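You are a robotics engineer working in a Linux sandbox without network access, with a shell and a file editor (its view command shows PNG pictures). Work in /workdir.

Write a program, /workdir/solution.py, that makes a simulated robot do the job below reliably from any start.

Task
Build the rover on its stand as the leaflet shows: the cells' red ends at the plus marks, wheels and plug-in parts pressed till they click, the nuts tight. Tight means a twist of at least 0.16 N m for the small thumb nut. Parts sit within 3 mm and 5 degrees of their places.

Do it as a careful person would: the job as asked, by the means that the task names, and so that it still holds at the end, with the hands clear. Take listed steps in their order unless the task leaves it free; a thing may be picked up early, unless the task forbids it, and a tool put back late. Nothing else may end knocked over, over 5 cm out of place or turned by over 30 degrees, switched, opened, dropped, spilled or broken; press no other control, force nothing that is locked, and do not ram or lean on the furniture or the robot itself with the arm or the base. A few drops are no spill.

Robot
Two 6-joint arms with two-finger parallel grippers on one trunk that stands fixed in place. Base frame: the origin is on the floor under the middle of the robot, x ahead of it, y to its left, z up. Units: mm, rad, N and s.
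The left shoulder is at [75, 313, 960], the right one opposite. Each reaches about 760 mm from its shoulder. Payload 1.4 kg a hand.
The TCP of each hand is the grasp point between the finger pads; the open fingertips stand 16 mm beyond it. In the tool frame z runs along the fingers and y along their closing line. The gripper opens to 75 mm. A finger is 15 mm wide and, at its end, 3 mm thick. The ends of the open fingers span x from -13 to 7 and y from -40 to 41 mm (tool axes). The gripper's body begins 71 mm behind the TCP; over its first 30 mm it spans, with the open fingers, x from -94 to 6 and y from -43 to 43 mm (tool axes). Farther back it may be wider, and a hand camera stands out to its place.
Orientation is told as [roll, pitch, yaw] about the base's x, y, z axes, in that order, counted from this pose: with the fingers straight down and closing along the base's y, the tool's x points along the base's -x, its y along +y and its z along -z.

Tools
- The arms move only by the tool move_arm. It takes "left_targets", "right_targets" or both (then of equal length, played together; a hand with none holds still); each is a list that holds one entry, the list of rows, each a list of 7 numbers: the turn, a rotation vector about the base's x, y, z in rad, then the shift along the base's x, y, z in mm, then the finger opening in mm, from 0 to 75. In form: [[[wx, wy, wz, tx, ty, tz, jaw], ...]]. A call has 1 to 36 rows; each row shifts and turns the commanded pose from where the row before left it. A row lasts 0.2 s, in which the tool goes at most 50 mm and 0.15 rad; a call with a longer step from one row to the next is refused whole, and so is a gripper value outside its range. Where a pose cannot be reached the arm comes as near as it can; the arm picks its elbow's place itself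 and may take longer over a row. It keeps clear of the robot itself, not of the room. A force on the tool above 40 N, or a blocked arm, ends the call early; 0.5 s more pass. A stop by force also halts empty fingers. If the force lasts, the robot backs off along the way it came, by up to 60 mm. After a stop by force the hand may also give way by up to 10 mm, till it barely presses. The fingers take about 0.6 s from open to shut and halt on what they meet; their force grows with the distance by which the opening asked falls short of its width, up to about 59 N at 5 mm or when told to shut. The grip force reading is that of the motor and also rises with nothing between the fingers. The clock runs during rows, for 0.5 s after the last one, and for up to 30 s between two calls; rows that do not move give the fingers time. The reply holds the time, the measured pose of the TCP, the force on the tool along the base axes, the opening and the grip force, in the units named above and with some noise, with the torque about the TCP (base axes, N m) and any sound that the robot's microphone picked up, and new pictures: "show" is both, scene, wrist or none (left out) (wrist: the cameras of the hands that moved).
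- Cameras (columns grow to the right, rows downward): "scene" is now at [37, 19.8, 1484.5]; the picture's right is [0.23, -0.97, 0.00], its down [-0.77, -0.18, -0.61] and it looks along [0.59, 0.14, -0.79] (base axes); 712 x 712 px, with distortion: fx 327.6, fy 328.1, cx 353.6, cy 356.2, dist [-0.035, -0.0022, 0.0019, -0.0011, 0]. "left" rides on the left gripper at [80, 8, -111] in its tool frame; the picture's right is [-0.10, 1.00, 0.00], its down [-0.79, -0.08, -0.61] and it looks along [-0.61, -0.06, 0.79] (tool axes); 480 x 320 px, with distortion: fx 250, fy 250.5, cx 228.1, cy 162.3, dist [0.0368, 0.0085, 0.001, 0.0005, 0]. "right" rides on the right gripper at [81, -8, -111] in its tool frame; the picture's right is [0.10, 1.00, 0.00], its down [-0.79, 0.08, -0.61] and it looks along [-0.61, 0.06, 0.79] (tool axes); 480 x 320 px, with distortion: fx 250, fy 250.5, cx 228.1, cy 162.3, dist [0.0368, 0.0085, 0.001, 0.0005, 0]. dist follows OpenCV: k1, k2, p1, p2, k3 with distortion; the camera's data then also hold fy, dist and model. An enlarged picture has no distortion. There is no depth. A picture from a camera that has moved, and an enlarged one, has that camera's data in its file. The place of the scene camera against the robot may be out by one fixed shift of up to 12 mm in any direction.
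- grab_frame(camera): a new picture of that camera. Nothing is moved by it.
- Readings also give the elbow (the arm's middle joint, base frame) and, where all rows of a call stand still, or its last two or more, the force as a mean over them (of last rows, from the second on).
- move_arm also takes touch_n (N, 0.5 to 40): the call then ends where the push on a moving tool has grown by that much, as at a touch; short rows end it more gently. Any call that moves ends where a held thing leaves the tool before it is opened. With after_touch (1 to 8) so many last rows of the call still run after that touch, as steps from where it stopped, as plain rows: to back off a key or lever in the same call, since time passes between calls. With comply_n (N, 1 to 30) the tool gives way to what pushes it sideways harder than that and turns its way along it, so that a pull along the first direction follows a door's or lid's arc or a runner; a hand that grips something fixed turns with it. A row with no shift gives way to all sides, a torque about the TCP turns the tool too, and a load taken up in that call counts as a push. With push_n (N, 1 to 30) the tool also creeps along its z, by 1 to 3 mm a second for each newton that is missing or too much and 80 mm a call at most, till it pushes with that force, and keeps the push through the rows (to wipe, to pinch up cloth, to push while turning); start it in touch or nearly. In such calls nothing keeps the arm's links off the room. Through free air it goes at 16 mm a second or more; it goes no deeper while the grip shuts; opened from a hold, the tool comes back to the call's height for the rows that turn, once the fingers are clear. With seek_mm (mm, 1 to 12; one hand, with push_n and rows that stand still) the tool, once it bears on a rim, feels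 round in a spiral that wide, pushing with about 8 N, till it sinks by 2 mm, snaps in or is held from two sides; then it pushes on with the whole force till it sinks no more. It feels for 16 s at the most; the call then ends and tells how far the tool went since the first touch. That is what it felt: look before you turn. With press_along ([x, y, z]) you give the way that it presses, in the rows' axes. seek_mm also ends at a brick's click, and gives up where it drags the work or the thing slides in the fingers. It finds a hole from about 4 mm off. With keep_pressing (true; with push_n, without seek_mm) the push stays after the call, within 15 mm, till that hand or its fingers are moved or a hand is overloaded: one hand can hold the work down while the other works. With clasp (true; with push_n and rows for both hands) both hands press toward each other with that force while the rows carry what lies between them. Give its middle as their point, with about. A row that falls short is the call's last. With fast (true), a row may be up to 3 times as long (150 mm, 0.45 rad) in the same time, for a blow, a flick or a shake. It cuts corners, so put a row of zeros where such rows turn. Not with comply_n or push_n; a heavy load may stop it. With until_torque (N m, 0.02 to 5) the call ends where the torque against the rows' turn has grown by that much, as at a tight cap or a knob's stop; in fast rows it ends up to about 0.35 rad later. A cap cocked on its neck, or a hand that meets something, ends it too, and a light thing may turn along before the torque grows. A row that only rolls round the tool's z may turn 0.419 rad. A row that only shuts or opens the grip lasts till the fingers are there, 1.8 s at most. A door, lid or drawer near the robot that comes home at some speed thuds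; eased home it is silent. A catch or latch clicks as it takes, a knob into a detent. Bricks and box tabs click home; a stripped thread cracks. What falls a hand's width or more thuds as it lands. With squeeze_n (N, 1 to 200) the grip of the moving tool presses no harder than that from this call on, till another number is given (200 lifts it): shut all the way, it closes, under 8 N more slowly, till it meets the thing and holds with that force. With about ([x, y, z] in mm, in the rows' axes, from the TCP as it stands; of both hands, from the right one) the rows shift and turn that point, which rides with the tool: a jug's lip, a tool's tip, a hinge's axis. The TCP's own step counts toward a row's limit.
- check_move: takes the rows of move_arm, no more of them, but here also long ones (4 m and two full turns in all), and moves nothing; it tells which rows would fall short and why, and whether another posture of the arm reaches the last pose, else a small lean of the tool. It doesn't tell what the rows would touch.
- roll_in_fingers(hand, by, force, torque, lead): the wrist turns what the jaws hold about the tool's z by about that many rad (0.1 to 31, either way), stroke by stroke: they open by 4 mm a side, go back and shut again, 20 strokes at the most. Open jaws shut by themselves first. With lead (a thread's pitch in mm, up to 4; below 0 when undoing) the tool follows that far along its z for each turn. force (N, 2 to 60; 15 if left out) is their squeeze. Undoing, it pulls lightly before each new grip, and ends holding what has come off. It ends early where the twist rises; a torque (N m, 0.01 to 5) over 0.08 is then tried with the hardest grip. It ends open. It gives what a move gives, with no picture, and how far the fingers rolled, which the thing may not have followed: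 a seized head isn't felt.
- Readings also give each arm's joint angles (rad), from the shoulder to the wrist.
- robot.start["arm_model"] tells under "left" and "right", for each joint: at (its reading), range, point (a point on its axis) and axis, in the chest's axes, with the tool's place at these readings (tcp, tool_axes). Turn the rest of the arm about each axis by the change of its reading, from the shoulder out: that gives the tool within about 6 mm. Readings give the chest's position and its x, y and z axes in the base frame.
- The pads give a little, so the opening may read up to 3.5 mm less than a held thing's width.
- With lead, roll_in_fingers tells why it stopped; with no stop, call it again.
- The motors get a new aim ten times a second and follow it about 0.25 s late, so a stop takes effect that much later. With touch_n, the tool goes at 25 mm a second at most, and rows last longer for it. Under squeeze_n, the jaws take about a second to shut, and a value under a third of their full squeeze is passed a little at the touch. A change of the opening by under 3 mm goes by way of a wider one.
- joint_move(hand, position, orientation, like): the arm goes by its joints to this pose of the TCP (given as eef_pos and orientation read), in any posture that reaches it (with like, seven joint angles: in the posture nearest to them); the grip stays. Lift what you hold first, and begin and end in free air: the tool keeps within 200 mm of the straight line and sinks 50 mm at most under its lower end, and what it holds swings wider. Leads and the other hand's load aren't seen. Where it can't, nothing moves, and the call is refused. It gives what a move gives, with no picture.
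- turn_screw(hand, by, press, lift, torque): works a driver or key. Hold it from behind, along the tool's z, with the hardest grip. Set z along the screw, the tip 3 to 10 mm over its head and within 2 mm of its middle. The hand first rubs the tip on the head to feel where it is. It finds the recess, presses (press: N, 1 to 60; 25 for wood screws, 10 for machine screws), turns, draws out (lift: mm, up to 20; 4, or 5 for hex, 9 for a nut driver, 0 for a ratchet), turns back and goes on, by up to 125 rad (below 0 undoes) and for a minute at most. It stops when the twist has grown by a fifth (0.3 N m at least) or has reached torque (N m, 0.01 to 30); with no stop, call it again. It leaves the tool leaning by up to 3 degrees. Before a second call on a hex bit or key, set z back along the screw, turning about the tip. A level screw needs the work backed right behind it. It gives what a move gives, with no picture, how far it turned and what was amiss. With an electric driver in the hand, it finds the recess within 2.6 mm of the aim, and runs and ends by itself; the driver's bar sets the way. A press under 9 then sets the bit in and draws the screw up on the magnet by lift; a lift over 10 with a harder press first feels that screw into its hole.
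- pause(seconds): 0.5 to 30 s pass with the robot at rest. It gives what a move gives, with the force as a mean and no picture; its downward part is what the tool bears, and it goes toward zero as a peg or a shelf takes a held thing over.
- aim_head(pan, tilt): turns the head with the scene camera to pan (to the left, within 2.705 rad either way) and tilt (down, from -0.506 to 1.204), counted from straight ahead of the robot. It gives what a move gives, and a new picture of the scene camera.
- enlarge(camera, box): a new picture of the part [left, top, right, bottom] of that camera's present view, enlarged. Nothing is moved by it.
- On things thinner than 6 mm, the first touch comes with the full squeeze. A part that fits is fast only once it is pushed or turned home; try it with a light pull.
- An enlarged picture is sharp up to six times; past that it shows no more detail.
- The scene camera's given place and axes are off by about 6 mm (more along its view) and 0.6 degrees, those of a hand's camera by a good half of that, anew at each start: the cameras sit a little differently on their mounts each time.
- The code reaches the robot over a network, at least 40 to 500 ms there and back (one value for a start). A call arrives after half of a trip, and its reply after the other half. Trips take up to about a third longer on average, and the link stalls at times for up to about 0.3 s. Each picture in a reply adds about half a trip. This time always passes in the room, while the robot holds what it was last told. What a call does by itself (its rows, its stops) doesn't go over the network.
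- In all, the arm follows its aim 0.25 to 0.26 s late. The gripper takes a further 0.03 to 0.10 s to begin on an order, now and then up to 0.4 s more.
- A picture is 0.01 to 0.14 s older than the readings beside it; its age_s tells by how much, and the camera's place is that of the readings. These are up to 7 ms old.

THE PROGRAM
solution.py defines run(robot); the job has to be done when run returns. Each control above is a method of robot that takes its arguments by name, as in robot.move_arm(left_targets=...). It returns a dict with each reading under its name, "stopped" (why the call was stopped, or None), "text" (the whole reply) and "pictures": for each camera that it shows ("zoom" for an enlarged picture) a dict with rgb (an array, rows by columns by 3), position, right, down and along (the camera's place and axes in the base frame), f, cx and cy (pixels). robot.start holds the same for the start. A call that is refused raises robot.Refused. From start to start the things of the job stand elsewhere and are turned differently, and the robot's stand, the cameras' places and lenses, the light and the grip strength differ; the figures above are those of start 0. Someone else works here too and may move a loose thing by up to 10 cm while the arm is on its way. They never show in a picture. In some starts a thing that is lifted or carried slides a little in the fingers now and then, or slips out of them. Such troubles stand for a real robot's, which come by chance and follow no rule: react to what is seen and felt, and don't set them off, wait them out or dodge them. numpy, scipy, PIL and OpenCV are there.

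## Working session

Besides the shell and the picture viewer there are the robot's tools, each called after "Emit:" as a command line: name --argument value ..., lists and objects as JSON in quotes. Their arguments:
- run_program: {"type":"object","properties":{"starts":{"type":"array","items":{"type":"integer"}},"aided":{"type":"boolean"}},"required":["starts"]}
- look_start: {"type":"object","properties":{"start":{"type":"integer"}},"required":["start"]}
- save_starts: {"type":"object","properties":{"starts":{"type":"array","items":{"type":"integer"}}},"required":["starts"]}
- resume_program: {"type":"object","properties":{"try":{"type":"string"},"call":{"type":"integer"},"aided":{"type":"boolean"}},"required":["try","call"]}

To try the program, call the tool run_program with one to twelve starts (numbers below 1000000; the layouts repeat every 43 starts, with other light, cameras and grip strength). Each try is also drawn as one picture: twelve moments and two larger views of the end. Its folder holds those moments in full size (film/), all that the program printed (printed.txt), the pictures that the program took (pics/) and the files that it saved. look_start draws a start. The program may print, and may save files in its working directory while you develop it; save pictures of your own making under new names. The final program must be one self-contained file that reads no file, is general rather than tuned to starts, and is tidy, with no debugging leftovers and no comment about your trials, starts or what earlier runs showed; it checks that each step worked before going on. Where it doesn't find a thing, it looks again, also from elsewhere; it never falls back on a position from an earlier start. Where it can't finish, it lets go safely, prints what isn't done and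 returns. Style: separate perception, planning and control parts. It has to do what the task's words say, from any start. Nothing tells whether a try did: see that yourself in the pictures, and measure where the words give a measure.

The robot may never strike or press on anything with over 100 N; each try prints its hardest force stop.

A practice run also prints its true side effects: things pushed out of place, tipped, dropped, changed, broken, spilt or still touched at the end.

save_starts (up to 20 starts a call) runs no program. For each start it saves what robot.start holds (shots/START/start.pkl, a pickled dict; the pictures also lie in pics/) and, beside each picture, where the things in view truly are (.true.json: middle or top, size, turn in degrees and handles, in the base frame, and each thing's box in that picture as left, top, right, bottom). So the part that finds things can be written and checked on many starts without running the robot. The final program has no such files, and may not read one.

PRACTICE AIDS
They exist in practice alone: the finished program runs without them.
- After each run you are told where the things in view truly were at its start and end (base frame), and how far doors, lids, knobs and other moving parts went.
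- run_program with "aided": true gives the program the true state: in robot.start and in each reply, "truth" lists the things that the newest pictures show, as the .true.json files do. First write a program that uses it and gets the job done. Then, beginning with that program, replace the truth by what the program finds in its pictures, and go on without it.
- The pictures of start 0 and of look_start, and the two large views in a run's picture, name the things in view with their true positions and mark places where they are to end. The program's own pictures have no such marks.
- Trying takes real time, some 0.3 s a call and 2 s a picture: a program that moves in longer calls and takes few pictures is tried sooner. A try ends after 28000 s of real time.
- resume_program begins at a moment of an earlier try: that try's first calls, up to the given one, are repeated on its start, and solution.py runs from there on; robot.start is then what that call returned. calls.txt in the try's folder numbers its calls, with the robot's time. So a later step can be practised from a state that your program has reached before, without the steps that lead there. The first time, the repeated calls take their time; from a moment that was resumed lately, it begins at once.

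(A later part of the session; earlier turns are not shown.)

```bash
cd /workdir; cat src/h_work.py; cat dev/rig.py dev/sol_main.py dev/exp2.py dev/bundle.py
```

```text
from g_plan import *


# ======================================================================
# Control: picking, placing and pressing
# ======================================================================

class Worker:
    PARK = (230, 480, 1020)

    def __init__(self, robot):
        self.robot = robot
        self.arms = [Arm(robot, "left"), Arm(robot, "right")]
        self.eyes = self.bench = self.planner = self.busy = None

    def prepare(self):
        for arm in self.arms:
            arm.follow(arm.sweep(self.parking(arm)))
        self.eyes = Eyes(self.robot)
        self.bench = self.eyes.bench
        self.planner = Planner(self.bench, self.arms)
        for arm in reversed(self.arms):
            self.calibrate(arm)

    def parking(self, arm):
        return arm.linkage.joints(pose(np.multiply(self.PARK, (1, -arm.linkage.sign, 1)), rot_y(np.pi)))

    def use(self, arm):
        """Give the bench to one arm, or to none."""
        if self.busy not in (None, arm):
            self.travel(self.busy, self.parking(self.busy))
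        self.busy = arm

    def travel(self, arm, joints):
        if not arm.follow(route(arm, joints, Terrain(self.bench, [arm.load]))):
            raise Trouble(f"the {arm.name} arm was stopped on its way")

    def calibrate(self, arm):
        """Look at the bench from several postures."""
        self.use(arm)
        doubt, side = spread(0.35, 3), -arm.linkage.sign
        x0, y0, z0 = self.bench.chassis.pose[:3, 3]
        for k, (x, y, roll, pitch, opening) in enumerate([(-130, 90, 0, 0.15, 75), (-60, 170, 0.9, 0.1, 45), (-70, 60, -0.7, 0.45, 30)]):
            place = np.array([x0 + x, y0 + side * y, z0 + 130 - 20 * k])
            out = place[:2] - arm.linkage.base[:2]
            axes = rot_z(np.arctan2(out[1], out[0])) @ rot_y(np.pi - pitch) @ rot_z(side * roll)
            while arm.linkage.margin(arm.calibration.joints(pose(place, axes))) < 0.1 and length(place[:2] - arm.linkage.base[:2]) > 300:
                place[:2] -= 10 * unit(out)
            arm.jaw = opening
            self.travel(arm, arm.calibration.joints(pose(place, axes)))
            arm.grip(opening)
            if k < 2:
                doubt = self.eyes.find_mount(arm, doubt)
            self.eyes.look(arm)

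    def locate(self, arm, part, freedom):
        """Look at a loose part from the hand and note where it lies."""
        body = self.eyes.look(arm, part, freedom)
        if body.support < 0.35:
            raise Trouble(f"the {part.kind.name} is not where it was")
        part.pose = spun_like(part.kind, body.pose, part.pose)

    def take(self, carry):
        arm, part = carry.arm, carry.part
        self.use(arm)
        part.pose = carry.start
        terrain = Terrain(self.bench, [part])
        arm.jaw = carry.opening
        tool = part.pose @ carry.grasp
        self.travel(arm, arm.calibration.joints(above(arm, shifted(tool, 25 * way_out(tool)), Terrain(self.bench), 10)))
        self.locate(arm, part, spread((1, 1, 4), (3, 3, 1)))
        tool = part.pose @ carry.grasp
        out = way_out(tool)
        near = shifted(tool, out * (4 + np.max((apply(part.pose, part.shape.points) - apply(tool, 16 * Z)) @ out)))
        arm.go(near, 8)
        self.locate(arm, part, spread((1, 1, 2), (1.5, 1.5, 0.5)))
        tool = part.pose @ carry.grasp
        arm.settle(shifted(tool, out * (out @ (arm.pose - tool)[:3, 3])), out, 1.5)
        arm.go(tool, 4)
        note("down", difference(arm.pose, tool), arm.force)
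        arm.settle(tool, 0 * out, 1.3, 2)
        note("settled", difference(arm.pose, tool), arm.force)
        before = arm.pose
        arm.grip(0, 40, rest=2)
        note("shut", arm.width, carry.width, difference(arm.pose, before), arm.force)
        closing = arm.pose[:3, 1]
        part.pose = shifted(part.pose, closing * (closing @ (arm.pose @ inverse(carry.grasp) - part.pose)[:3, 3]))
        self.locate(arm, part, spread((1, 1, 2), (1.5, 1.5, 0.4)))
        arm.load, arm.hold = part, inverse(arm.pose) @ part.pose
        note("held", difference(arm.hold, inverse(carry.grasp)))
        arm.follow(arm.line(shifted(arm.pose, 20 * out), 5) + arm.line(above(arm, shifted(arm.pose, 20 * out), terrain, 5), 15, shifted(arm.pose, 20 * out)))

    def see_load(self, arm, freedom):
        body = self.eyes.look(arm, arm.load, freedom)
        old = arm.hold
        arm.hold = spun_like(arm.load.kind, inverse(arm.pose) @ body.pose, arm.hold)
        note("hold", difference(arm.hold, old), body.support, body.count)

    def put(self, carry):
        arm, part, kind = carry.arm, carry.part, carry.part.kind
        terrain = Terrain(self.bench, [part])
        tool_at = lambda way: shifted(carry.goal, way * carry.entry) @ inverse(arm.hold)
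        self.travel(arm, arm.calibration.joints(above(arm, tool_at(kind.depth + 6), terrain, 5)))
        self.see_load(arm, spread(0.7, 0.4))
        arm.go(tool_at(kind.depth + 4), 6)
        self.see_load(arm, spread(0.3, 0.2))
        arm.settle(tool_at(kind.depth + 3), carry.entry, 0.7)
        note("ready", difference(arm.pose, tool_at(kind.depth + 3)), arm.force)
        arm.sounds = []
        if kind.clicks and carry.seat:
            for push in (10, 16, 24):
                arm.follow(arm.line(tool_at(-45), 2), free=False, touch_n=push)
                note("pushed", push, difference(arm.pose, tool_at(0)), arm.force)
                if "snap" in arm.sounds:
                    break
        else:
            arm.go(tool_at(-2), 2, rest=2, free=False)
            note("in", difference(arm.pose, tool_at(0)), arm.force)
        self.see_load(arm, spread(2, 2))
        note("seen", difference(arm.pose @ arm.hold, carry.goal))
        part.pose, part.seat = carry.goal, carry.seat
        arm.load = None
        before = arm.pose
        arm.grip(carry.release, rest=1)
        note("opened", difference(arm.pose, before), arm.force)
        out = shifted(arm.pose, 20 * way_out(arm.pose))
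        arm.follow(arm.line(out, 5) + arm.line(above(arm, out, Terrain(self.bench), 0), 15, out))
        body = self.eyes.look(arm, part, spread(3, 3))
        note("left", difference(body.pose, carry.goal), body.support)

    def mount(self, seat):
        while True:
            carry = self.planner.next_carry(seat)
            note("carry", seat.name, carry)
            self.take(carry)
            self.put(carry)
            if carry.seat:
                return


def note(*things):
    pass
"""Development harness: call log, overlays, checkpoints for resume_program."""
import sys,os,glob,pickle,time,re,io
import h_work as W
from h_work import *
from overlay import overlay
from mont import mont
class Logged:
    def __init__(s,robot): s.r=robot; s.start=robot.start; s.Refused=robot.Refused; s.n=0; s.t=robot.start.get('t'); s.truth=None
    def __getattr__(s,name):
        f=getattr(s.r,name)
        def call(**k):
            r=f(**k); s.n+=1; s.t=r.get('t',s.t)
            if r.get('truth'): s.truth=r['truth']
            known=r'^(t|stops so far|\w+ joints allow a turn.*|left_\S+|right_\S+|left_joint angles|right_joint angles|left_mean force|right_mean force|chest position|chest axes|head pan, tilt):'
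            extra=[l for l in r['text'].split('\n') if l.strip() and not re.match(known,l)] if name not in('grab_frame','enlarge','aim_head') else []
            if extra or r.get('stopped'): LOG.write(f"   [{s.n} {name} {({a:b for a,b in k.items() if 'targets' not in a and a not in('show','press_along','squeeze_n')}) or ''}] {' | '.join(extra)[:400]}\n"); LOG.flush()
            return r
        return call
def fmt(x):
    if isinstance(x,Carry):
        c=x; a,b=c.start@c.grasp,c.goal@c.grasp; d=lambda T:(int(np.degrees(np.arccos(min(1,-T[2,2])))),int(np.degrees(np.arcsin(T[2,1]))),int(np.degrees(np.arcsin(-T[2,:3]@c.arm.mount[:3,2]))),round(float(c.arm.linkage.margin(c.arm.calibration.joints(T))),2))
        return f"{c.arm.name} cost {c.cost:.1f} w{c.width:.0f} +{c.opening-c.width:.0f} +{c.release-c.width:.0f} {d(a)} {d(b)}"+('' if c.seat else f' -> {c.goal[:3,3].round()}')
    if isinstance(x,np.ndarray):
        if x.shape==(6,): return '<'+' '.join(f'{v:.1f}' for v in np.degrees(x[:3]))+' | '+' '.join(f'{v:.1f}' for v in x[3:])+'>'
        return '['+' '.join(f'{v:.1f}' for v in x.ravel())+']'
    return f'{x:.2f}' if isinstance(x,(float,np.floating)) else str(x)
ROBOT=None; LOG=None
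def note(*a): LOG.write(f'{ROBOT.n} '+' '.join(map(fmt,a))+'\n'); LOG.flush()
def install(robot):
    global ROBOT,LOG
    ROBOT=Logged(robot); LOG=open('log.txt','w'); os.makedirs('ov',exist_ok=True)
    for m in list(sys.modules.values()):
        if getattr(m,'__file__',None) and m.__file__.startswith('/workdir/src'): m.note=note
    look=Eyes.look
    def logged_look(self,arm,*a,**k):
        before=arm.pose; self.last=None
        try: return look(self,arm,*a,**k)
        finally:
            f=self.last; self.last=None
            if f is not None:
                ims=[cv2.resize(overlay(v,f.camera,f.bodies,1,5),(720,480)) if v.size[0]>500 else overlay(v,f.camera,f.bodies,1.5,4) for v in f.views]
                cv2.imwrite(f'ov/{ROBOT.n:04d}.jpg',np.hstack(ims)[...,::-1]); note('  look',arm.name[0],difference(arm.pose,before),f.eye.support,f.eye.count)
    Eyes.look=logged_look
    return ROBOT
CONST={}
def consts():
    if not CONST:
        for s in STEPS: CONST['seat '+s.name]=s; CONST['kind '+s.kind.name]=s.kind; CONST['shape '+s.kind.name]=s.kind.shape
        for k,t in enumerate(TRAYS): CONST[f'tray{k}']=t.shape
        CONST['chassis']=CHASSIS; CONST['robot']=ROBOT
    return CONST
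class P(pickle.Pickler):
    def persistent_id(s,o): return s.ids.get(id(o))
class U(pickle.Unpickler):
    def persistent_load(s,k): return consts()[k]
def key(r): return f"{r['t']}_{r['left_eef_pos'][0]:.0f}_{r['right_eef_pos'][1]:.0f}"
def save(w,label):
    r=ROBOT.pause(seconds=0.5); os.makedirs('/workdir/tmp/cp',exist_ok=True)
    with open(f'/workdir/tmp/cp/{time.time():.0f}_{os.path.basename(os.getcwd())}_{ROBOT.n}_{key(r)}.pkl','wb') as f:
        p=P(f); p.ids={id(v):k for k,v in consts().items()}; p.dump((w,label,ROBOT.n))
    note('=== checkpoint',label,'t',r['t'],'cpu',time.process_time())
def load():
    r=ROBOT.start
    if r['t']<1: return None,None
    fs=[]
    for f in glob.glob('/workdir/tmp/cp/*.pkl'):
        t,a,b=map(float,f[:-4].split('_')[-3:]); d=abs(t-r['t'])/10+abs(a-r['left_eef_pos'][0])+abs(b-r['right_eef_pos'][1]); fs.append((round(d,1),-int(os.path.basename(f).split('_')[0]),f))
    d,_,f=min(fs); print('resume',f,d)
    w,label,ROBOT.n=U(open(f,'rb')).load()
    return w,label
import os; os.environ['OMP_NUM_THREADS']=os.environ['OPENBLAS_NUM_THREADS']='1'
import sys,traceback; sys.path[:0]=['/workdir/dev','/workdir/src']
from rig import *
import rig
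UPTO=12
def run(robot):
    robot=install(robot); w,label=load()
    try:
        if w is None: w=Worker(robot); w.prepare(); label=0; save(w,0)
        for k in range(label,UPTO):
            w.mount(STEPS[k]); save(w,k+1)
    except Exception: rig.LOG.write(traceback.format_exc()); print(traceback.format_exc()[-600:])
import os; os.environ['OMP_NUM_THREADS']=os.environ['OPENBLAS_NUM_THREADS']='1'
import sys,traceback,pickle; sys.path[:0]=['/workdir/dev','/workdir/src']
from rig import *
def run(robot):
    w=Worker(robot)
    for a in w.arms: a.follow(a.sweep(w.parking(a)))
    rng=np.random.default_rng(int(os.getcwd().split('start')[-1])); out=[]
    for arm in w.arms:
        s=-arm.linkage.sign; n=0
        home=arm.linkage.joints(pose((400,s*200,860),rot_y(np.pi))); arm.follow(arm.sweep(home))
        while n<70:
            y=s*rng.uniform(-120,480); z=rng.choice([750,790,850,900]); 
            R=rot_z(rng.uniform(-np.pi,np.pi))@rot_y(rng.uniform(0,0.8))@rot_z(rng.uniform(-np.pi,np.pi))@rot_y(np.pi)
            xs=np.arange(380,139,-20); m=np.array([arm.linkage.margin(arm.linkage.joints(pose((x,y,z),R))) for x in xs])
            if m[:9].min()<0.08: continue
            x1=xs[np.argmax(m<0.08)-1] if (m<0.08).any() else xs[-1]
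            path=[arm.linkage.tool(q) for q in np.linspace(arm.q,arm.linkage.joints(pose((380,y,z),R)),7)]+[pose((x,y,z),R) for x in np.arange(370,x1-1,-10)]
            rows=[[float(v) for v in (*difference(b,a),40)] for a,b in zip(path,path[1:])]
            r=robot.check_move(**{arm.name+'_targets':[rows]}); n+=1
            out.append((arm.name,path,r['text']))
        arm.follow(arm.sweep(w.parking(arm)))
    pickle.dump(out,open('body.pkl','wb'))
import sys,pickle,time,json,os; sys.path[:0]=['/workdir/dev','/workdir/src']
import pmodels as pm
from c_vision import *
np.set_printoptions(precision=2,suppress=True)
def bundle(data,groups,fixed=(),reaches=(5,4,3,2,2),prior=2.0,VAL=pm.VAL,USED=pm.USED,cam_prior=None):
    """data[s]=dict(obj={name:T},cams=[dict(pics,T)],free={name:spread})"""
    groups(); names=[n for n in USED if n not in fixed]
    for n in names: VAL.setdefault(n,USED[n])
    for d in data.values():
        for c in d['cams']: c['V']=[View(p) for p in c['pics']]; c.setdefault('T0',c['T'])
        d.setdefault('obj0',dict(d['obj']))
    for reach in reaches:
        g0=groups(); G={k:Shape(v) for k,v in g0.items()}
        D={k:np.zeros((len(G[k].points),3,len(names)),np.float32) for k in G}
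        for j,n in enumerate(names):
            VAL[n]+=.01; g=groups(); VAL[n]-=.01
            for k in G: D[k][:,:,j]=(np.vstack([s.points for s in g[k]])-G[k].points)/.01
        idx={}; N=len(names)
        for s,d in data.items():
            for k in d['obj']: idx[s,k]=N; N+=6
            for i in range(len(d['cams'])): idx[s,i]=N; N+=6
        H=np.zeros((N,N)); b=np.zeros(N); allr=[]
        for s,d in data.items():
            keys=list(d['obj']); B=[Body(G[k.split('#')[0]],d['obj'][k],weight=0 if k=='table' else 1) for k in keys]
            for i,c in enumerate(d['cams']):
                for vi,v in enumerate(c['V']):
                    if 'only' in c: keys=c['only'][vi]; B=[Body(G[k.split('#')[0]],d['obj'][k],weight=0 if k in('table','body') else 1) for k in keys]
                    f=Fit(c['V'],c['T'],None,B)
                    o=Outline(v,c['T'],B,5,1.6)
                    if len(o.pixel)<5: continue
                    zoom=max(1,v.f/600); o.light(v); o.offsets,o.scores=o.search(v,reach*zoom+1,.6)
                    sc=max(.7,reach*.5)*zoom
                    gap,w,seen=f.residuals(v,o,sc); allr+=list(gap[w>.15])
                    sl=np.c_[o.normal,-np.sum(o.normal*seen[:,:2],axis=1)/seen[:,2]]*v.f/seen[:,2:]
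                    X=apply(c['T'],seen); g=sl@c['T'][:3,:3].T
                    cols=list(range(len(names)))+list(range(idx[s,i],idx[s,i]+6))
                    J=np.zeros((len(gap),len(names)+6+6*len(keys)))
                    J[:,len(names):len(names)+6]=-np.c_[np.cross(X-c['T'][:3,3],g),g]
                    for m,k in enumerate(keys):
                        r=o.body==m; T=d['obj'][k]; cols+=list(range(idx[s,k],idx[s,k]+6))
                        if not r.any(): continue
                        J[r,len(names)+6+6*m:len(names)+12+6*m]=np.c_[np.cross(X[r]-T[:3,3],g[r]),g[r]]
                        Dk=D[k.split('#')[0]]; sh=o.share[r][:,None,None]
                        J[r,:len(names)]=np.einsum('ni,nij->nj',g[r]@T[:3,:3],Dk[o.ends[r,0]]*(1-sh)+Dk[o.ends[r,1]]*sh)
                    w=w/zoom
                    H[np.ix_(cols,cols)]+=J.T@(J*w[:,None]); b[cols]+=J.T@(gap*w)
                a=idx[s,i]; F=np.linalg.inv(c.get('spread',spread(3,10))); H[a:a+6,a:a+6]+=F; b[a:a+6]+=F@difference(c['T0'],c['T'])
            for k in d['obj']:
                a=idx[s,k]; F=np.linalg.inv(d.get('free',{}).get(k,spread((0,0,1),(1,1,0)))); H[a:a+6,a:a+6]+=F; b[a:a+6]+=F@difference(d['obj0'][k],d['obj'][k])
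        for j,n in enumerate(names): H[j,j]+=1/prior**2; b[j]+=(USED[n]-VAL[n])/prior**2
        C=np.linalg.inv(H); x=C@b
        for j,n in enumerate(names): VAL[n]+=x[j]
        for s,d in data.items():
            for k in d['obj']: d['obj'][k]=nudged(d['obj'][k],x[idx[s,k]:idx[s,k]+6])
            for i,c in enumerate(d['cams']): c['T']=nudged(c['T'],x[idx[s,i]:idx[s,i]+6])
        print('reach',reach,'n',len(allr),'med',np.median(np.abs(allr)),'step',np.abs(x[:len(names)]).max(),flush=True)
    for d in data.values():
        for c in d['cams']: del c['V']
    return {n:(VAL[n],np.sqrt(C[j,j])) for j,n in enumerate(names)}
if __name__=='__main__':
    data=pickle.load(open('tmp/bundle0.pkl','rb'))
    r=bundle(data,pm.groups,reaches=(5,5,4,3,3,2,2,1.5,1.5))
    print('; '.join(f'{n} {v:.2f}'+('?' if e>.15 else '') for n,(v,e) in r.items()))
    json.dump(pm.VAL,open('tmp/val.json','w')); pickle.dump(data,open('tmp/bundle1.pkl','wb'))
```

```bash
cd /workdir; cat dev/exp1.py; cat dev/overlay.py dev/mont.py; ls runs runs/014* | head -60; ls runs/014*/* | head -30
```

```text
import os; os.environ['OMP_NUM_THREADS']=os.environ['OPENBLAS_NUM_THREADS']='1'
import sys,traceback; sys.path[:0]=['/workdir/dev','/workdir/src']
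from rig import *
import rig
def truth(name):
    t=rig.ROBOT.truth or []
    return [ {k:v for k,v in x.items() if k not in('box','name','size')} for x in t if name in x.get('name','')]
def nut(w,seat,mode):
    carry=w.planner.next_carry(seat); note('carry',seat.name,carry); w.take(carry)
    arm,part,kind=carry.arm,carry.part,NUT
    terrain=Terrain(w.bench,[part])
    tool_at=lambda way: shifted(carry.goal,way*Z)@inverse(arm.hold)
    w.travel(arm,arm.calibration.joints(above(arm,tool_at(kind.depth+6),terrain,5)))
    w.see_load(arm,spread(0.7,0.4)); arm.go(tool_at(kind.depth+4),6); w.see_load(arm,spread(0.3,0.2))
    arm.settle(tool_at(kind.depth+3),Z,0.7); note('ready',difference(arm.pose,tool_at(kind.depth+3)),arm.force)
    arm.go(tool_at(-2),2,rest=2,free=False); note('on',difference(arm.pose,tool_at(0)),arm.force)
    w.see_load(arm,spread(2,2)); note('seen',difference(arm.pose@arm.hold,carry.goal))
    hold=arm.hold; h=difference(arm.pose@hold,carry.goal)[5]
    at=lambda a,z: shifted(carry.goal,z*Z)@pose(axes=rot_z(a*np.sign(carry.goal[2,2])))@inverse(hold)
    A=np.radians(np.arange(-90,91,5))
    ok=[arm.linkage.margin(arm.calibration.joints(at(a,0)))>0.08 and crowding(at(a,0)[None],np.array([30.]),terrain)[0]<1 for a in A]
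    lo=hi=18
    while lo>0 and ok[lo-1]: lo-=1
    while hi<36 and ok[hi+1]: hi+=1
    lo,hi=A[lo],A[hi]; note('range',np.degrees([lo,hi]))
    def arc(a,b,z0,z1,pace=0.1):
        n=int(abs(b-a)/pace)+1
        return [arm.calibration.joints(at(x,z)) for x,z in zip(np.linspace(a,b,n+1)[1:],np.linspace(z0,z1,n+1)[1:])]
    a=0; total=0; stops=0
    for k in range(30):
        arm.grip(0,mode['sq'],rest=1); w0=arm.width
        done=arm.follow(arc(a,lo,h-mode['push'],h-mode['push']-1),rest=2,free=False,**({'until_torque':mode['tq']} if mode['tq'] else {}))
        got=np.degrees(difference(arm.pose,at(lo,0))[2]); total+=np.degrees(a-lo)-got
        note('turned',k,w0,round(total),difference(arm.pose,at(lo,0)),arm.force,np.array(arm.reply[arm.name+'_moment'])*100)
        if not done: stops+=1
        arm.load=None; part.pose=shifted(carry.goal,h*Z); part.seat=seat
        if done: arm.go(at(lo,h),3,free=False)
        arm.grip(30)
        arm.follow(arc(lo+np.radians(got),hi,h,h,0.14)); a=hi
        body=w.eyes.look(arm,part,spread((2,2,0),(0.7,0.7,2))); h=difference(body.pose,carry.goal)[5]
        note('nut',difference(body.pose,carry.goal),body.support)
        if body.support<0.3 or stops>=mode['stops']: break
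        if h<0.5 and not mode['tq']: stops+=1
        arm.settle(at(a,h),0*Z,1.5,2)
    part.pose=carry.goal
    out=shifted(arm.pose,20*Z); arm.follow(arm.line(out,5)+arm.line(above(arm,out,Terrain(w.bench),0),15,out))
def run(robot):
    robot=install(robot)
    try:
        w=Worker(robot); w.prepare()
        for k in range(8,12): w.mount(STEPS[k])
        for k,mode in zip(range(12,15),[dict(sq=15,push=5,tq=0.2,stops=2),dict(sq=15,push=2,tq=0,stops=3),dict(sq=50,push=2,tq=0.4,stops=2)]): nut(w,STEPS[k],mode)
        for k in range(15,18): w.mount(STEPS[k])
    except Exception: rig.LOG.write(traceback.format_exc()); print(traceback.format_exc()[-600:])
import numpy as np, cv2
from c_vision import *
def overlay(view,camera,bodies,scale=2,step=2.5):
    o=Outline(view,camera,bodies,step,1.5)
    im=cv2.resize(np.clip(view.image,0,255).astype(np.uint8),None,fx=scale,fy=scale,interpolation=cv2.INTER_CUBIC)
    for p,b in zip(o.pixel,o.body):
        q=(p+.5)*scale-.5
        cv2.circle(im,(int(round(q[0]*16)),int(round(q[1]*16))),12,(255,0,255) if bodies[b].riding else (0,255,255),-1,cv2.LINE_AA,4)
    return im
import numpy as np, cv2
def mont(ims,cols,name,size=None,labels=None):
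    if size: ims=[cv2.resize(m,size,interpolation=cv2.INTER_CUBIC if size[0]>m.shape[1] else cv2.INTER_AREA) for m in ims]
    h=max(m.shape[0] for m in ims); w=max(m.shape[1] for m in ims); rows=-(-len(ims)//cols)
    W=np.zeros((rows*h,cols*w,3),np.uint8)
    for i,m in enumerate(ims):
        m=np.ascontiguousarray(m).copy(); t=str(i if labels is None else labels[i])
        cv2.putText(m,t,(3,14),0,.5,(0,0,0),3); cv2.putText(m,t,(3,14),0,.5,(255,255,0),1)
        W[i//cols*h:i//cols*h+m.shape[0],i%cols*w:i%cols*w+m.shape[1]]=m
    cv2.imwrite(name,W[...,::-1])
runs:
002_start0
003_start6
004_start1
004_start14
004_start16
004_start3
005_start3
005_start4
005_start6
005_start7
006_start16
006_start3
007_start3
007_start4
008_start0
008_start1
008_start10
008_start11
008_start17
008_start4
008_start6
008_start7
009_start3
010_start3
010_start4
011_start3
012_start3
012_start7
013_start3
014_start3
015_start3

runs/014_start3:
calls.txt
film
film.png
log.txt
ov
pics
printed.txt
solution.py
runs/014_start3/calls.txt
runs/014_start3/film.png
runs/014_start3/log.txt
runs/014_start3/printed.txt
runs/014_start3/solution.py

runs/014_start3/film:
00_0s.png
01_45s.png
02_105s.png
03_159s.png
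04_246s.png
05_396s.png
06_547s.png
07_839s.png
08_984s.png
09_1150s.png
10_1420s.png
11_1641s.png

runs/014_start3/ov:
0015.jpg
0019.jpg
0022.jpg
0027.jpg
0031.jpg
0034.jpg
0037.jpg
0040.jpg
0049.jpg
```

View /workdir/start0/pics/000_scene.png

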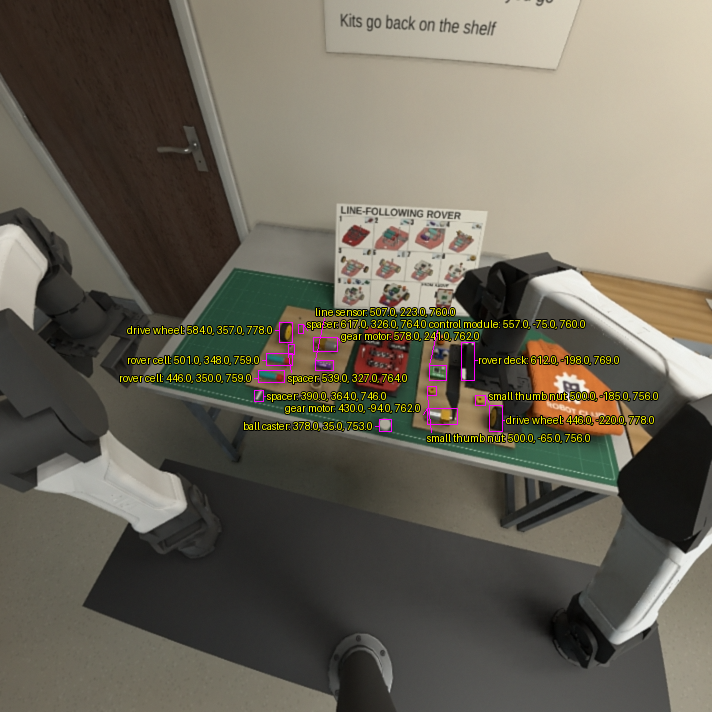

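```bash
cd /workdir; grep -v "  look" runs/014_start3/log.txt | cut -c1-190 | sed -n 1,130p
```

```text
34 carry rear spacer left cost 0.2 w12 +12 +8 (22, 0, 74, 0.3) (22, 0, 74, 0.25)
44 down <-0.1 0.4 -0.0 | -2.4 -0.1 -0.4> [-0.9 -0.3 -0.4]
46 settled <0.1 -0.0 -0.1 | 0.4 0.6 0.6> [3.1 0.3 -1.2]
47 shut 11.70 12 <-0.1 -0.1 -0.0 | -0.9 -0.7 -0.4> [2.3 0.4 -0.1]
49 held <0.2 -0.5 -0.1 | -0.0 -0.1 -0.2>
54 hold <-0.0 0.1 0.0 | -0.1 0.1 -0.2> 0.89 182
57 hold <-0.0 0.1 -0.0 | 0.0 0.0 -0.0> 0.89 180
58 ready <0.3 0.1 -0.0 | -0.2 -0.3 0.2> [-2.1 0.9 0.1]
59 in <0.3 -0.1 0.1 | 0.5 0.4 1.2> [-2.0 2.0 1.5]
61 hold <-0.0 0.1 -0.0 | 0.1 0.0 -0.1> 0.88 166
61 seen <0.3 -0.3 -0.0 | 0.6 0.1 1.6>
62 opened <-0.0 -0.0 -0.0 | 0.1 -0.7 -0.4> [-1.6 1.8 0.8]
65 left <0.0 -0.2 -0.0 | 1.0 -0.1 3.9> 0.96
65 carry left spacer left cost 0.0 w12 +12 +8 (10, 0, 42, 0.27) (7, 0, 44, 0.32)
73 down <-0.2 0.3 0.0 | -0.8 -0.1 0.2> [-6.0 0.5 1.2]
73 settled <-0.2 0.3 0.0 | -0.8 -0.1 0.2> [-6.0 0.5 1.2]
74 shut 11.80 12 <0.1 -0.3 -0.1 | 1.3 -0.5 0.3> [0.5 0.2 0.7]
76 held <-0.0 -0.4 -0.0 | -0.3 0.2 0.9>
80 hold <0.1 -0.2 -0.0 | -0.1 -0.1 0.0> 0.91 208
83 hold <0.1 -0.1 -0.0 | -0.1 -0.0 0.0> 0.93 210
84 ready <0.2 0.1 0.1 | -0.0 -0.5 -0.7> [-1.2 0.2 -0.4]
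85 in <0.2 0.5 0.2 | -1.7 -0.5 2.7> [-1.3 0.3 4.8]
87 hold <-0.0 1.5 0.0 | 0.8 0.1 -0.4> 0.83 181
87 seen <-0.2 2.0 0.3 | -2.8 -0.1 2.9>
88 opened <-0.1 -0.0 -0.1 | -0.5 -0.4 0.6> [-0.8 0.6 -0.2]
91 left <0.4 -1.6 -0.0 | -3.5 -0.2 4.8> 0.90
91 carry right spacer left cost 0.1 w12 +12 +8 (14, 0, 37, 0.31) (14, 0, 37, 0.29)
98 down <-0.2 -0.0 -0.1 | -0.9 -0.5 1.4> [-1.7 1.0 0.1]
100 settled <0.1 -0.0 -0.3 | -0.2 -0.2 -0.0> [1.2 0.0 -1.6]
101 shut 11.70 12 <-0.2 -0.1 0.3 | 1.0 0.0 4.1> [-0.4 0.3 -0.2]
103 held <0.4 0.3 -0.2 | 0.6 -0.2 3.5>
107 hold <0.2 0.1 -0.1 | -0.1 0.0 -0.1> 0.42 180
110 hold <-0.0 -0.0 0.0 | -0.1 0.2 -0.0> 0.51 184
112 ready <0.0 -0.1 -0.0 | 0.3 -0.4 -1.2> [1.6 -1.4 0.1]
113 in <-2.7 -0.9 -0.6 | 0.9 -8.1 34.8> [-0.9 -1.2 10.9]
115 hold <-0.1 -2.2 0.0 | -0.9 -0.2 -2.8> 0.95 199
115 seen <-3.9 -3.1 -0.7 | 2.4 -9.3 39.2>
116 opened <2.4 1.3 0.2 | -2.9 5.9 -27.5> [-0.2 -0.5 3.0]
119 left <-0.0 -0.6 0.3 | -0.1 0.2 -1.2> 0.27
119 carry deck right cost 0.0 w43 +12 +8 (7, 0, 44, 0.32) (7, 0, 44, 0.32)
130 down <0.0 0.1 0.1 | 0.6 -0.7 -2.0> [-0.4 -0.4 2.9]
132 settled <0.0 -0.0 -0.0 | -0.3 0.1 -1.0> [-2.6 -0.5 1.4]
133 shut 43.00 43.20 <0.1 -0.1 0.0 | 0.2 0.2 0.2> [0.6 -0.3 0.3]
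135 held <0.2 0.3 -0.2 | -0.3 -0.2 -1.1>
139 hold <-0.1 -0.1 0.0 | -0.1 0.0 0.1> 0.95 788
142 hold <-0.0 0.0 0.0 | 0.0 0.0 -0.1> 0.95 790
146 ready <-0.0 -0.2 -0.2 | 1.5 -0.6 1.0> [0.3 -0.6 0.1]
147 in <0.1 0.1 -0.1 | -0.2 0.2 -0.2> [1.3 0.3 2.3]
149 hold <0.0 0.0 -0.0 | 0.0 -0.0 -0.0> 0.95 766
149 seen <-0.0 -0.1 -0.3 | 0.1 -0.2 0.2>
150 opened <0.1 0.0 0.1 | -0.1 0.1 -0.1> [0.6 0.3 0.8]
153 left <7.7 -4.3 -0.1 | 0.1 0.2 -4.5> 0.99
153 carry rear nut right cost 0.0 w22 +12 +8 (7, 0, 59, 0.32) (7, 0, 59, 0.29)
162 down <-0.1 0.2 0.1 | -1.4 1.1 -0.0> [-0.3 -0.3 0.9]
163 settled <-0.1 0.1 -0.1 | -0.3 0.4 0.3> [0.6 -0.3 -1.9]
164 shut 21.40 22.50 <0.1 -0.1 0.1 | 0.6 0.8 0.1> [0.6 0.4 0.2]
166 held <-0.2 0.0 -0.0 | 0.8 0.2 0.1>
171 hold <0.2 0.2 0.0 | -0.1 -0.0 0.1> 0.76 149
174 hold <0.0 0.1 0.0 | -0.0 0.0 0.0> 0.72 150
178 ready <0.1 -0.1 -0.1 | 0.7 0.2 -1.9> [2.4 1.4 0.5]
179 on <0.3 -0.0 -0.0 | -0.9 -0.1 3.4> [0.1 0.1 3.8]
181 hold <0.0 0.3 0.0 | -0.0 -0.1 0.1> 0.69 151
181 seen <0.6 -0.1 -0.0 | 0.1 -0.3 4.3>
181 range [-10.0 25.0]
183 turned 0 21.80 10 <0.6 0.2 0.3 | -0.3 0.7 4.2> [-0.7 -1.0 1.2] [4.0 -13.0 0.0]
188 nut <0.2 1.2 0.0 | 0.9 0.4 5.4> 0.76
192 turned 1 21.50 44 <0.4 -0.4 0.3 | 0.8 2.0 3.6> [3.4 1.2 0.8] [3.0 0.0 4.0]
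197 nut <0.2 1.0 0.0 | 0.9 0.5 5.3> 0.78
199 turned 2 22.60 79 <0.5 -0.2 0.5 | 0.8 1.9 5.4> [2.0 0.6 1.2] [2.0 2.0 7.0]
204 nut <-0.0 1.0 -0.0 | 1.0 0.5 5.2> 0.76
206 turned 3 21.70 113 <0.3 -0.1 0.6 | 1.2 2.1 4.3> [1.4 0.4 1.5] [5.0 -7.0 -1.0]
211 nut <0.3 1.4 -0.0 | 0.8 0.7 5.3> 0.77
213 turned 4 22.40 148 <0.2 -0.4 0.3 | 1.3 2.2 4.4> [2.1 0.9 1.5] [2.0 -1.0 2.0]
218 nut <0.5 1.2 0.0 | 0.9 0.7 5.0> 0.74
220 turned 5 21.90 183 <0.3 -0.4 0.4 | 1.8 1.3 6.3> [2.3 0.9 1.6] [-1.0 9.0 2.0]
225 nut <0.3 0.9 0.0 | 1.0 0.4 4.8> 0.78
227 turned 6 22.00 218 <0.2 -0.2 -0.1 | 0.4 1.5 2.1> [4.0 2.0 0.6] [2.0 3.0 2.0]
232 nut <0.0 1.3 -0.0 | 0.8 0.6 5.2> 0.76
234 turned 7 22.00 252 <0.3 -0.1 0.6 | -0.3 1.8 5.9> [2.6 0.3 1.9] [0.0 -3.0 4.0]
239 nut <0.7 1.6 -0.0 | 0.8 0.7 4.8> 0.78
241 turned 8 22.10 287 <0.3 -0.6 0.4 | 0.6 2.5 5.3> [3.0 1.5 2.4] [4.0 9.0 4.0]
246 nut <0.4 1.0 0.0 | 1.0 0.6 4.4> 0.76
248 turned 9 22.20 321 <0.2 -0.6 0.4 | 1.2 1.9 4.2> [2.7 0.9 1.7] [1.0 2.0 2.0]
253 nut <0.3 1.3 -0.0 | 1.0 0.5 4.3> 0.79
255 turned 10 22.10 356 <0.1 -0.0 0.3 | 1.2 2.0 3.3> [2.6 1.5 1.7] [1.0 -5.0 1.0]
260 nut <0.3 1.2 0.0 | 1.1 0.5 4.3> 0.75
262 turned 11 22.10 391 <0.3 -0.6 0.3 | 0.8 2.6 3.2> [3.9 1.6 1.1] [-2.0 13.0 4.0]
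267 nut <0.5 0.8 0.0 | 0.9 0.5 4.1> 0.77
270 turned 12 22.00 426 <0.8 -0.6 0.1 | 1.5 0.9 4.6> [2.3 1.0 1.1] [0.0 6.0 2.0]
275 nut <0.4 0.7 0.0 | 1.1 0.4 3.9> 0.75
277 turned 13 22.20 460 <0.5 -0.3 0.7 | 0.4 2.8 4.6> [3.5 1.7 1.7] [-6.0 19.0 8.0]
282 nut <0.4 1.2 -0.0 | 0.9 0.5 4.2> 0.77
284 turned 14 21.90 495 <0.3 -0.7 0.3 | 0.4 2.1 4.0> [3.5 1.8 1.1] [1.0 0.0 4.0]
289 nut <0.6 1.3 -0.0 | 0.9 0.6 4.2> 0.73
291 turned 15 22.40 529 <0.4 -0.6 0.3 | 1.0 2.2 4.3> [1.5 0.2 1.3] [3.0 -1.0 4.0]
296 nut <0.7 1.4 0.0 | 0.8 0.8 4.5> 0.80
298 turned 16 21.70 564 <0.6 -0.5 0.1 | -0.3 1.9 4.5> [4.0 1.6 2.2] [-2.0 8.0 3.0]
303 nut <0.4 1.6 -0.0 | 0.7 0.8 4.2> 0.81
305 turned 17 22.30 599 <0.2 -0.5 0.1 | 0.6 1.9 1.6> [3.3 1.5 0.6] [0.0 6.0 0.0]
310 nut <0.5 1.5 0.0 | 0.8 0.7 3.9> 0.81
312 turned 18 21.80 634 <0.4 -0.5 0.6 | 1.0 1.7 4.2> [0.7 0.1 1.8] [-2.0 3.0 4.0]
317 nut <0.4 0.9 -0.0 | 0.9 0.5 3.7> 0.76
319 turned 19 21.90 668 <0.6 -0.4 0.5 | 1.0 2.3 5.0> [-0.1 -0.2 1.6] [0.0 -4.0 2.0]
324 nut <0.1 0.8 -0.0 | 1.0 0.6 3.6> 0.78
326 turned 20 21.80 703 <0.3 0.1 0.3 | 0.2 1.7 4.6> [2.9 1.1 1.7] [-1.0 1.0 1.0]
331 nut <0.0 1.1 -0.0 | 0.9 0.5 3.3> 0.81
333 turned 21 21.80 738 <0.0 -0.4 0.1 | 1.3 0.9 1.5> [2.9 1.4 1.3] [-2.0 2.0 1.0]
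338 nut <-0.0 1.7 -0.0 | 0.9 0.5 3.4> 0.78
340 turned 22 22.10 773 <0.2 -0.3 0.1 | 0.9 0.1 1.0> [2.4 0.4 0.9] [2.0 -2.0 0.0]
345 nut <0.4 1.6 -0.0 | 0.8 0.5 3.4> 0.73
347 turned 23 22.10 807 <0.1 -0.2 0.3 | 0.9 2.5 3.6> [2.8 0.7 1.9] [0.0 6.0 6.0]
352 nut <0.9 0.9 0.0 | 0.9 0.6 3.3> 0.78
354 turned 24 21.80 842 <-0.3 -0.1 0.5 | 1.0 2.0 1.3> [2.7 1.1 1.6] [-2.0 -2.0 1.0]
359 nut <1.0 0.9 0.0 | 0.8 0.7 3.3> 0.79
361 turned 25 22.10 876 <0.4 -0.5 0.5 | 0.8 3.1 4.3> [3.1 1.1 2.1] [-5.0 10.0 5.0]
366 nut <-0.2 0.9 0.0 | 0.3 0.3 3.2> 0.35
370 turned 26 22.00 911 <0.5 -0.3 0.2 | 0.2 1.3 1.0> [0.3 -0.4 0.1] [1.0 3.0 4.0]
375 nut <0.4 1.5 -0.0 | 0.8 0.6 3.2> 0.77
377 turned 27 22.00 946 <0.2 -0.2 0.4 | -0.2 2.2 -0.0> [2.5 0.9 0.3] [5.0 -2.0 -2.0]
382 nut <0.0 1.1 0.0 | 1.0 0.4 2.8> 0.80
385 turned 28 22.40 980 <0.2 0.0 0.4 | -0.7 1.5 2.5> [3.8 1.8 1.5] [-4.0 0.0 0.0]
390 nut <0.1 0.0 0.0 | -0.1 0.3 0.9> 0.78
394 turned 29 21.80 1015 <0.6 -0.4 0.2 | -0.1 0.9 1.8> [3.5 1.5 2.2] [-7.0 5.0 5.0]
399 nut <0.2 1.5 -0.0 | 1.2 0.2 1.8> 0.77
401 carry left nut right cost 0.0 w22 +12 +8 (0, 0, 52, 0.32) (0, 0, 52, 0.32)
410 down <0.1 0.2 -0.1 | 0.2 -0.2 0.5> [1.6 -0.7 -0.2]
410 settled <0.1 0.2 -0.1 | 0.2 -0.2 0.5> [1.6 -0.7 -0.2]
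411 shut 21.50 22.50 <-0.0 0.2 -0.1 | -1.3 -0.3 -0.2> [0.4 -0.2 0.9]
413 held <-0.3 -0.5 -0.1 | -0.6 0.2 0.0>
417 hold <-0.0 -0.1 0.0 | 0.0 -0.0 0.0> 0.65 151
```

```bash
cd /workdir; ls runs/014_start3/pics | head -24; cat runs/014_start3/pics/$(ls runs/014_start3/pics | grep json | sed -n 30p) | cut -c1-700; grep -v "  look" runs/014_start3/log.txt | cut -c1-250 | tail -75; cat tmp/t_plan.py; du -sh runs; df -h . | tail -1
```

```text
000_left.json
000_left.png
000_right.json
000_right.png
000_scene.json
000_scene.png
004_scene.json
004_scene.png
005_zoom.json
005_zoom.png
006_zoom.json
006_zoom.png
007_zoom.json
007_zoom.png
008_zoom.json
008_zoom.png
009_zoom.json
009_zoom.png
010_zoom.json
010_zoom.png
011_zoom.json
011_zoom.png
012_zoom.json
012_zoom.png
{"position": [513.4, -19.1, 995.4], "right": [0.4389, -0.8978, -0.0365], "down": [-0.8688, -0.4345, 0.2375], "along": [-0.229, -0.0726, -0.9707], "f": 757.4, "cx": 246.4, "cy": 206.1, "age_s": 0.029}
705 nut <-0.9 -0.1 0.0 | -0.5 -0.3 4.8> 0.88
709 turned 4 21.90 782 <-0.3 0.1 0.6 | -1.2 -1.0 4.2> [1.8 0.1 1.6] [4.0 -4.0 6.0]
714 nut <-0.5 -0.4 0.0 | -0.5 -0.2 4.2> 0.83
717 turned 5 21.60 956 <-0.2 0.2 0.7 | -0.2 -0.5 3.8> [0.3 -0.4 1.1] [9.0 -31.0 1.0]
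722 nut <-0.7 -0.0 0.0 | -0.6 -0.0 3.5> 0.82
725 turned 6 21.90 1131 <-0.1 -0.2 0.8 | -0.3 -0.7 2.6> [0.8 -0.1 0.6] [7.0 -33.0 5.0]
730 nut <-0.4 -0.7 -0.0 | -0.4 -0.1 3.0> 0.81
732 turned 7 21.70 1305 <0.0 0.3 0.5 | -0.1 0.2 3.0> [-1.6 -1.6 2.9] [11.0 -40.0 -1.0]
737 nut <-0.8 -0.1 0.0 | -0.6 -0.1 2.7> 0.83
740 turned 8 21.70 1479 <0.3 -0.0 0.6 | 0.3 1.0 1.9> [0.0 -0.4 1.4] [9.0 -30.0 -1.0]
745 nut <-0.5 -0.3 0.0 | -0.4 -0.3 2.2> 0.79
748 turned 9 21.80 1654 <-0.3 0.2 0.8 | 0.0 -1.2 2.5> [-0.1 -0.8 1.6] [6.0 -39.0 -1.0]
753 nut <-0.3 -0.3 -0.0 | -0.4 0.1 1.4> 0.84
755 turned 10 21.60 1828 <0.5 0.1 0.9 | 0.1 0.4 1.7> [0.5 -0.1 0.1] [10.0 -24.0 2.0]
760 nut <-0.9 -0.4 0.0 | -0.6 -0.3 1.3> 0.78
762 turned 11 21.70 2002 <0.6 -0.1 0.4 | 0.1 0.3 0.2> [2.3 1.8 1.4] [-7.0 16.0 3.0]
767 nut <-0.4 -0.5 -0.0 | -0.4 -0.0 0.5> 0.83
769 turned 12 21.50 2177 <0.4 -0.2 0.5 | -0.2 -0.0 -0.0> [2.5 0.6 1.0] [-5.0 12.0 8.0]
774 nut <-1.2 -0.3 0.0 | -0.5 -0.2 0.7> 0.79
776 turned 13 21.70 2351 <-0.1 -0.1 0.9 | 0.2 0.7 0.6> [0.5 -0.8 0.6] [10.0 -23.0 7.0]
781 nut <-0.5 0.1 0.0 | -0.3 0.3 0.0> 0.81
   [783 move_arm {'until_torque': 0.4}] stopped in row 17 (right hand): the torque grew by the amount asked; the commanded pose is now the measured one
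783 turned 14 21.40 2440 <-0.5 -0.6 85.6 | 1.4 -0.6 0.2> [-3.6 -2.1 -0.8] [-11.0 -1.0 8.0]
787 nut <-0.7 0.1 0.0 | -0.5 -0.4 -0.3> 0.79
   [791 move_arm {'until_torque': 0.4}] stopped in row 3 (right hand): the torque grew by the amount asked; the commanded pose is now the measured one
791 turned 15 21.30 2443 <-0.1 0.4 172.1 | 0.8 0.4 -0.2> [4.1 2.9 0.2] [-11.0 -5.0 -2.0]
795 nut <-0.5 -0.5 -0.0 | -0.3 -0.0 -0.5> 0.93
796 carry beacon right cost 0.0 w21 +12 +8 (0, 0, 52, 0.29) (0, 0, 52, 0.32)
803 down <0.2 -0.2 -0.0 | 1.2 2.3 0.3> [-0.3 -1.5 0.4]
805 settled <-0.1 -0.3 0.1 | 2.0 1.5 1.9> [-0.4 -0.3 0.1]
806 shut 19.90 21 <0.0 -0.1 0.2 | -0.5 0.1 0.5> [0.4 0.1 -0.1]
808 held <-0.1 1.1 0.4 | -0.1 -0.2 1.9>
812 hold <0.0 0.0 -0.0 | -0.0 0.0 -0.0> 0.59 157
815 hold <0.0 -0.0 -0.0 | -0.0 0.1 -0.0> 0.60 155
817 ready <-0.1 -0.1 0.2 | -0.1 0.6 0.4> [-5.2 -3.0 -0.8]
   [818 move_arm {'touch_n': 10}] stopped in row 14 (right hand): the force on the tool changed by as much as was asked; the commanded pose now lies on the row's line, as far along as the tool got
818 pushed 10 <0.3 0.1 0.5 | -2.2 -1.2 3.6> [-0.8 -0.1 0.4]
   [819 move_arm {'touch_n': 16}] heard: snap | stopped in row 22 (right hand): the force on the tool changed by as much as was asked; the commanded pose now lies on the row's line, as far along as the tool got
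819 pushed 16 <0.2 0.3 0.0 | -1.5 -0.9 -2.6> [0.2 -1.0 1.0]
821 hold <-0.0 0.4 0.0 | 0.1 0.3 -0.1> 0.61 115
821 seen <0.5 0.4 -0.2 | -0.1 -1.7 -2.1>
822 opened <-0.2 0.1 -0.4 | 0.4 0.5 1.4> [-1.2 -0.8 0.2]
825 left <0.9 1.0 0.1 | -0.6 -0.7 -0.2> 0.85
825 carry distance sensor right cost 0.0 w44 +12 +8 (0, 0, 52, 0.32) (0, 0, 52, 0.32)
832 down <0.1 -0.2 -0.1 | 1.6 1.6 1.4> [-0.8 -0.5 0.7]
834 settled <0.1 -0.0 0.2 | 0.7 0.8 0.8> [3.4 0.7 -0.6]
835 shut 42.90 43.60 <-0.1 0.1 -0.2 | 0.3 -1.3 -0.3> [0.2 -0.1 0.3]
837 held <-0.1 0.1 0.1 | 0.5 0.1 0.0>
841 hold <-0.2 0.3 -0.1 | 0.3 0.1 -0.2> 0.86 582
844 hold <-0.0 0.0 -0.0 | 0.0 0.0 -0.1> 0.85 586
845 ready <-0.1 -0.1 0.0 | -0.2 -0.5 -0.5> [-2.2 -1.2 -0.2]
   [846 move_arm {'touch_n': 10}] stopped in row 13 (right hand): the force on the tool changed by as much as was asked; the commanded pose now lies on the row's line, as far along as the tool got
846 pushed 10 <-0.1 0.1 0.0 | -1.7 -1.6 5.5> [-1.4 -1.2 -0.5]
   [847 move_arm {'touch_n': 16}] heard: snap | stopped in row 23 (right hand): the force on the tool changed by as much as was asked; the commanded pose now lies on the row's line, as far along as the tool got
847 pushed 16 <0.6 -0.2 0.2 | -1.5 0.7 -0.3> [0.3 1.4 -2.1]
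849 hold <0.1 -0.1 0.1 | 0.2 -0.1 -0.3> 0.85 590
849 seen <0.4 -0.3 -0.2 | -0.2 -0.5 0.2>
850 opened <0.0 0.0 0.0 | 0.1 -0.2 -0.3> [1.1 0.9 0.2]
853 left <0.5 -0.2 -0.1 | -0.2 -0.5 0.1> 0.87
853 carry control module right cost 0.0 w44 +12 +8 (7, 0, 44, 0.32) (7, 0, 44, 0.32)
862 down <0.2 -0.2 -0.2 | 0.6 -0.9 -0.3> [0.1 0.5 0.2]
862 settled <0.2 -0.2 -0.2 | 0.6 -0.9 -0.3> [0.1 0.5 0.2]
863 shut 44.50 44 <-0.0 0.4 -0.0 | -1.1 -0.1 -1.8> [-0.3 0.1 0.4]
865 held <0.3 -0.5 0.1 | -1.5 -0.2 -2.5>
869 hold <0.1 0.4 -0.4 | 0.5 -0.1 -0.0> 0.89 532
872 hold <0.0 0.0 -0.0 | 0.0 0.0 -0.0> 0.90 531
876 ready <-0.1 -0.1 0.2 | -0.5 0.4 -0.3> [1.2 0.3 0.3]
   [877 move_arm {'touch_n': 10}] stopped in row 14 (right hand): the force on the tool changed by as much as was asked; the commanded pose now lies on the row's line, as far along as the tool got
877 pushed 10 <-0.1 0.2 0.2 | -1.2 0.9 0.7> [-3.6 -2.7 -1.4]
   [878 move_arm {'touch_n': 16}] heard: snap | stopped in row 20 (right hand): the force on the tool changed by as much as was asked; the commanded pose now lies on the row's line, as far along as the tool got
878 pushed 16 <0.1 -0.2 0.2 | -1.3 0.5 0.2> [-2.2 -2.2 -0.3]
880 hold <0.0 0.4 -0.1 | 0.2 -0.0 -0.1> 0.94 484
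880 seen <-0.1 0.4 0.2 | 0.0 -0.1 1.1>
881 opened <-0.3 0.5 -0.4 | -1.0 -1.6 -0.9> [-1.8 -1.2 0.0]
884 left <0.2 0.9 0.4 | 0.1 -0.0 0.8> 0.97
import sys; sys.path[:0]=['dev','src','tmp']
from t_search import *
from g_plan import *
import d_bench; d_bench.note=lambda *a:0
def describe(c):
    a,b=c.start@c.grasp,c.goal@c.grasp; d=lambda T:(int(np.degrees(np.arccos(-T[2,2]))),int(np.degrees(np.arcsin(T[2,1]))),int(np.degrees(np.arcsin(-T[2,:3]@c.arm.mount[:3,2]))),round(float(c.arm.linkage.margin(c.arm.calibration.joints(T))),2))
    return f"{c.arm.name[0]} {c.cost:.1f} w{c.width:.0f} +{c.opening-c.width:.0f} +{c.release-c.width:.0f} {d(a)} {d(b)}"+('' if c.seat else f' -> {c.goal[:3,3].round()} {c.goal[2,2]:.1f}')
if __name__=='__main__':
  for s in map(int,sys.argv[1:]):
    view,cam,bench,T=load(s); Search(view,cam,bench).complete()
    class R: start=pickle.load(open(f'shots/{s}/start.pkl','rb'))
    arms=[Arm(R,n) for n in('left','right')]; P=Planner(bench,arms); print(s,bench.chassis.pose[:3,3].round(),bench.front,[k.name for k in bench.lacking()]); t0=time.time()
    for seat in STEPS:
        for _ in range(4):
            t=time.time()
            try: c=P.next_carry(seat)
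            except (Trouble,IndexError) as e: print('  ',seat.name,'TROUBLE',e); break
            if c.cost>1.5 or time.time()-t>2: print('  ',seat.name,describe(c),f'{time.time()-t:.1f}s')
            c.part.pose=c.goal; c.part.seat=c.seat
            if c.seat and seat.kind is NUT:
                t=time.time(); k=P.stroke(seat,c.part); print('     stroke',k.arm.name,round(k.cost,1),round(np.degrees(k.angle)),round(np.degrees(np.arccos(-k.tool(0,0)[2,2]))),f'{time.time()-t:.1f}s')
            if c.seat: break
    print('  total',round(time.time()-t0))
688M	runs
/dev/vda        252G  2.5G   79G   4% /
```

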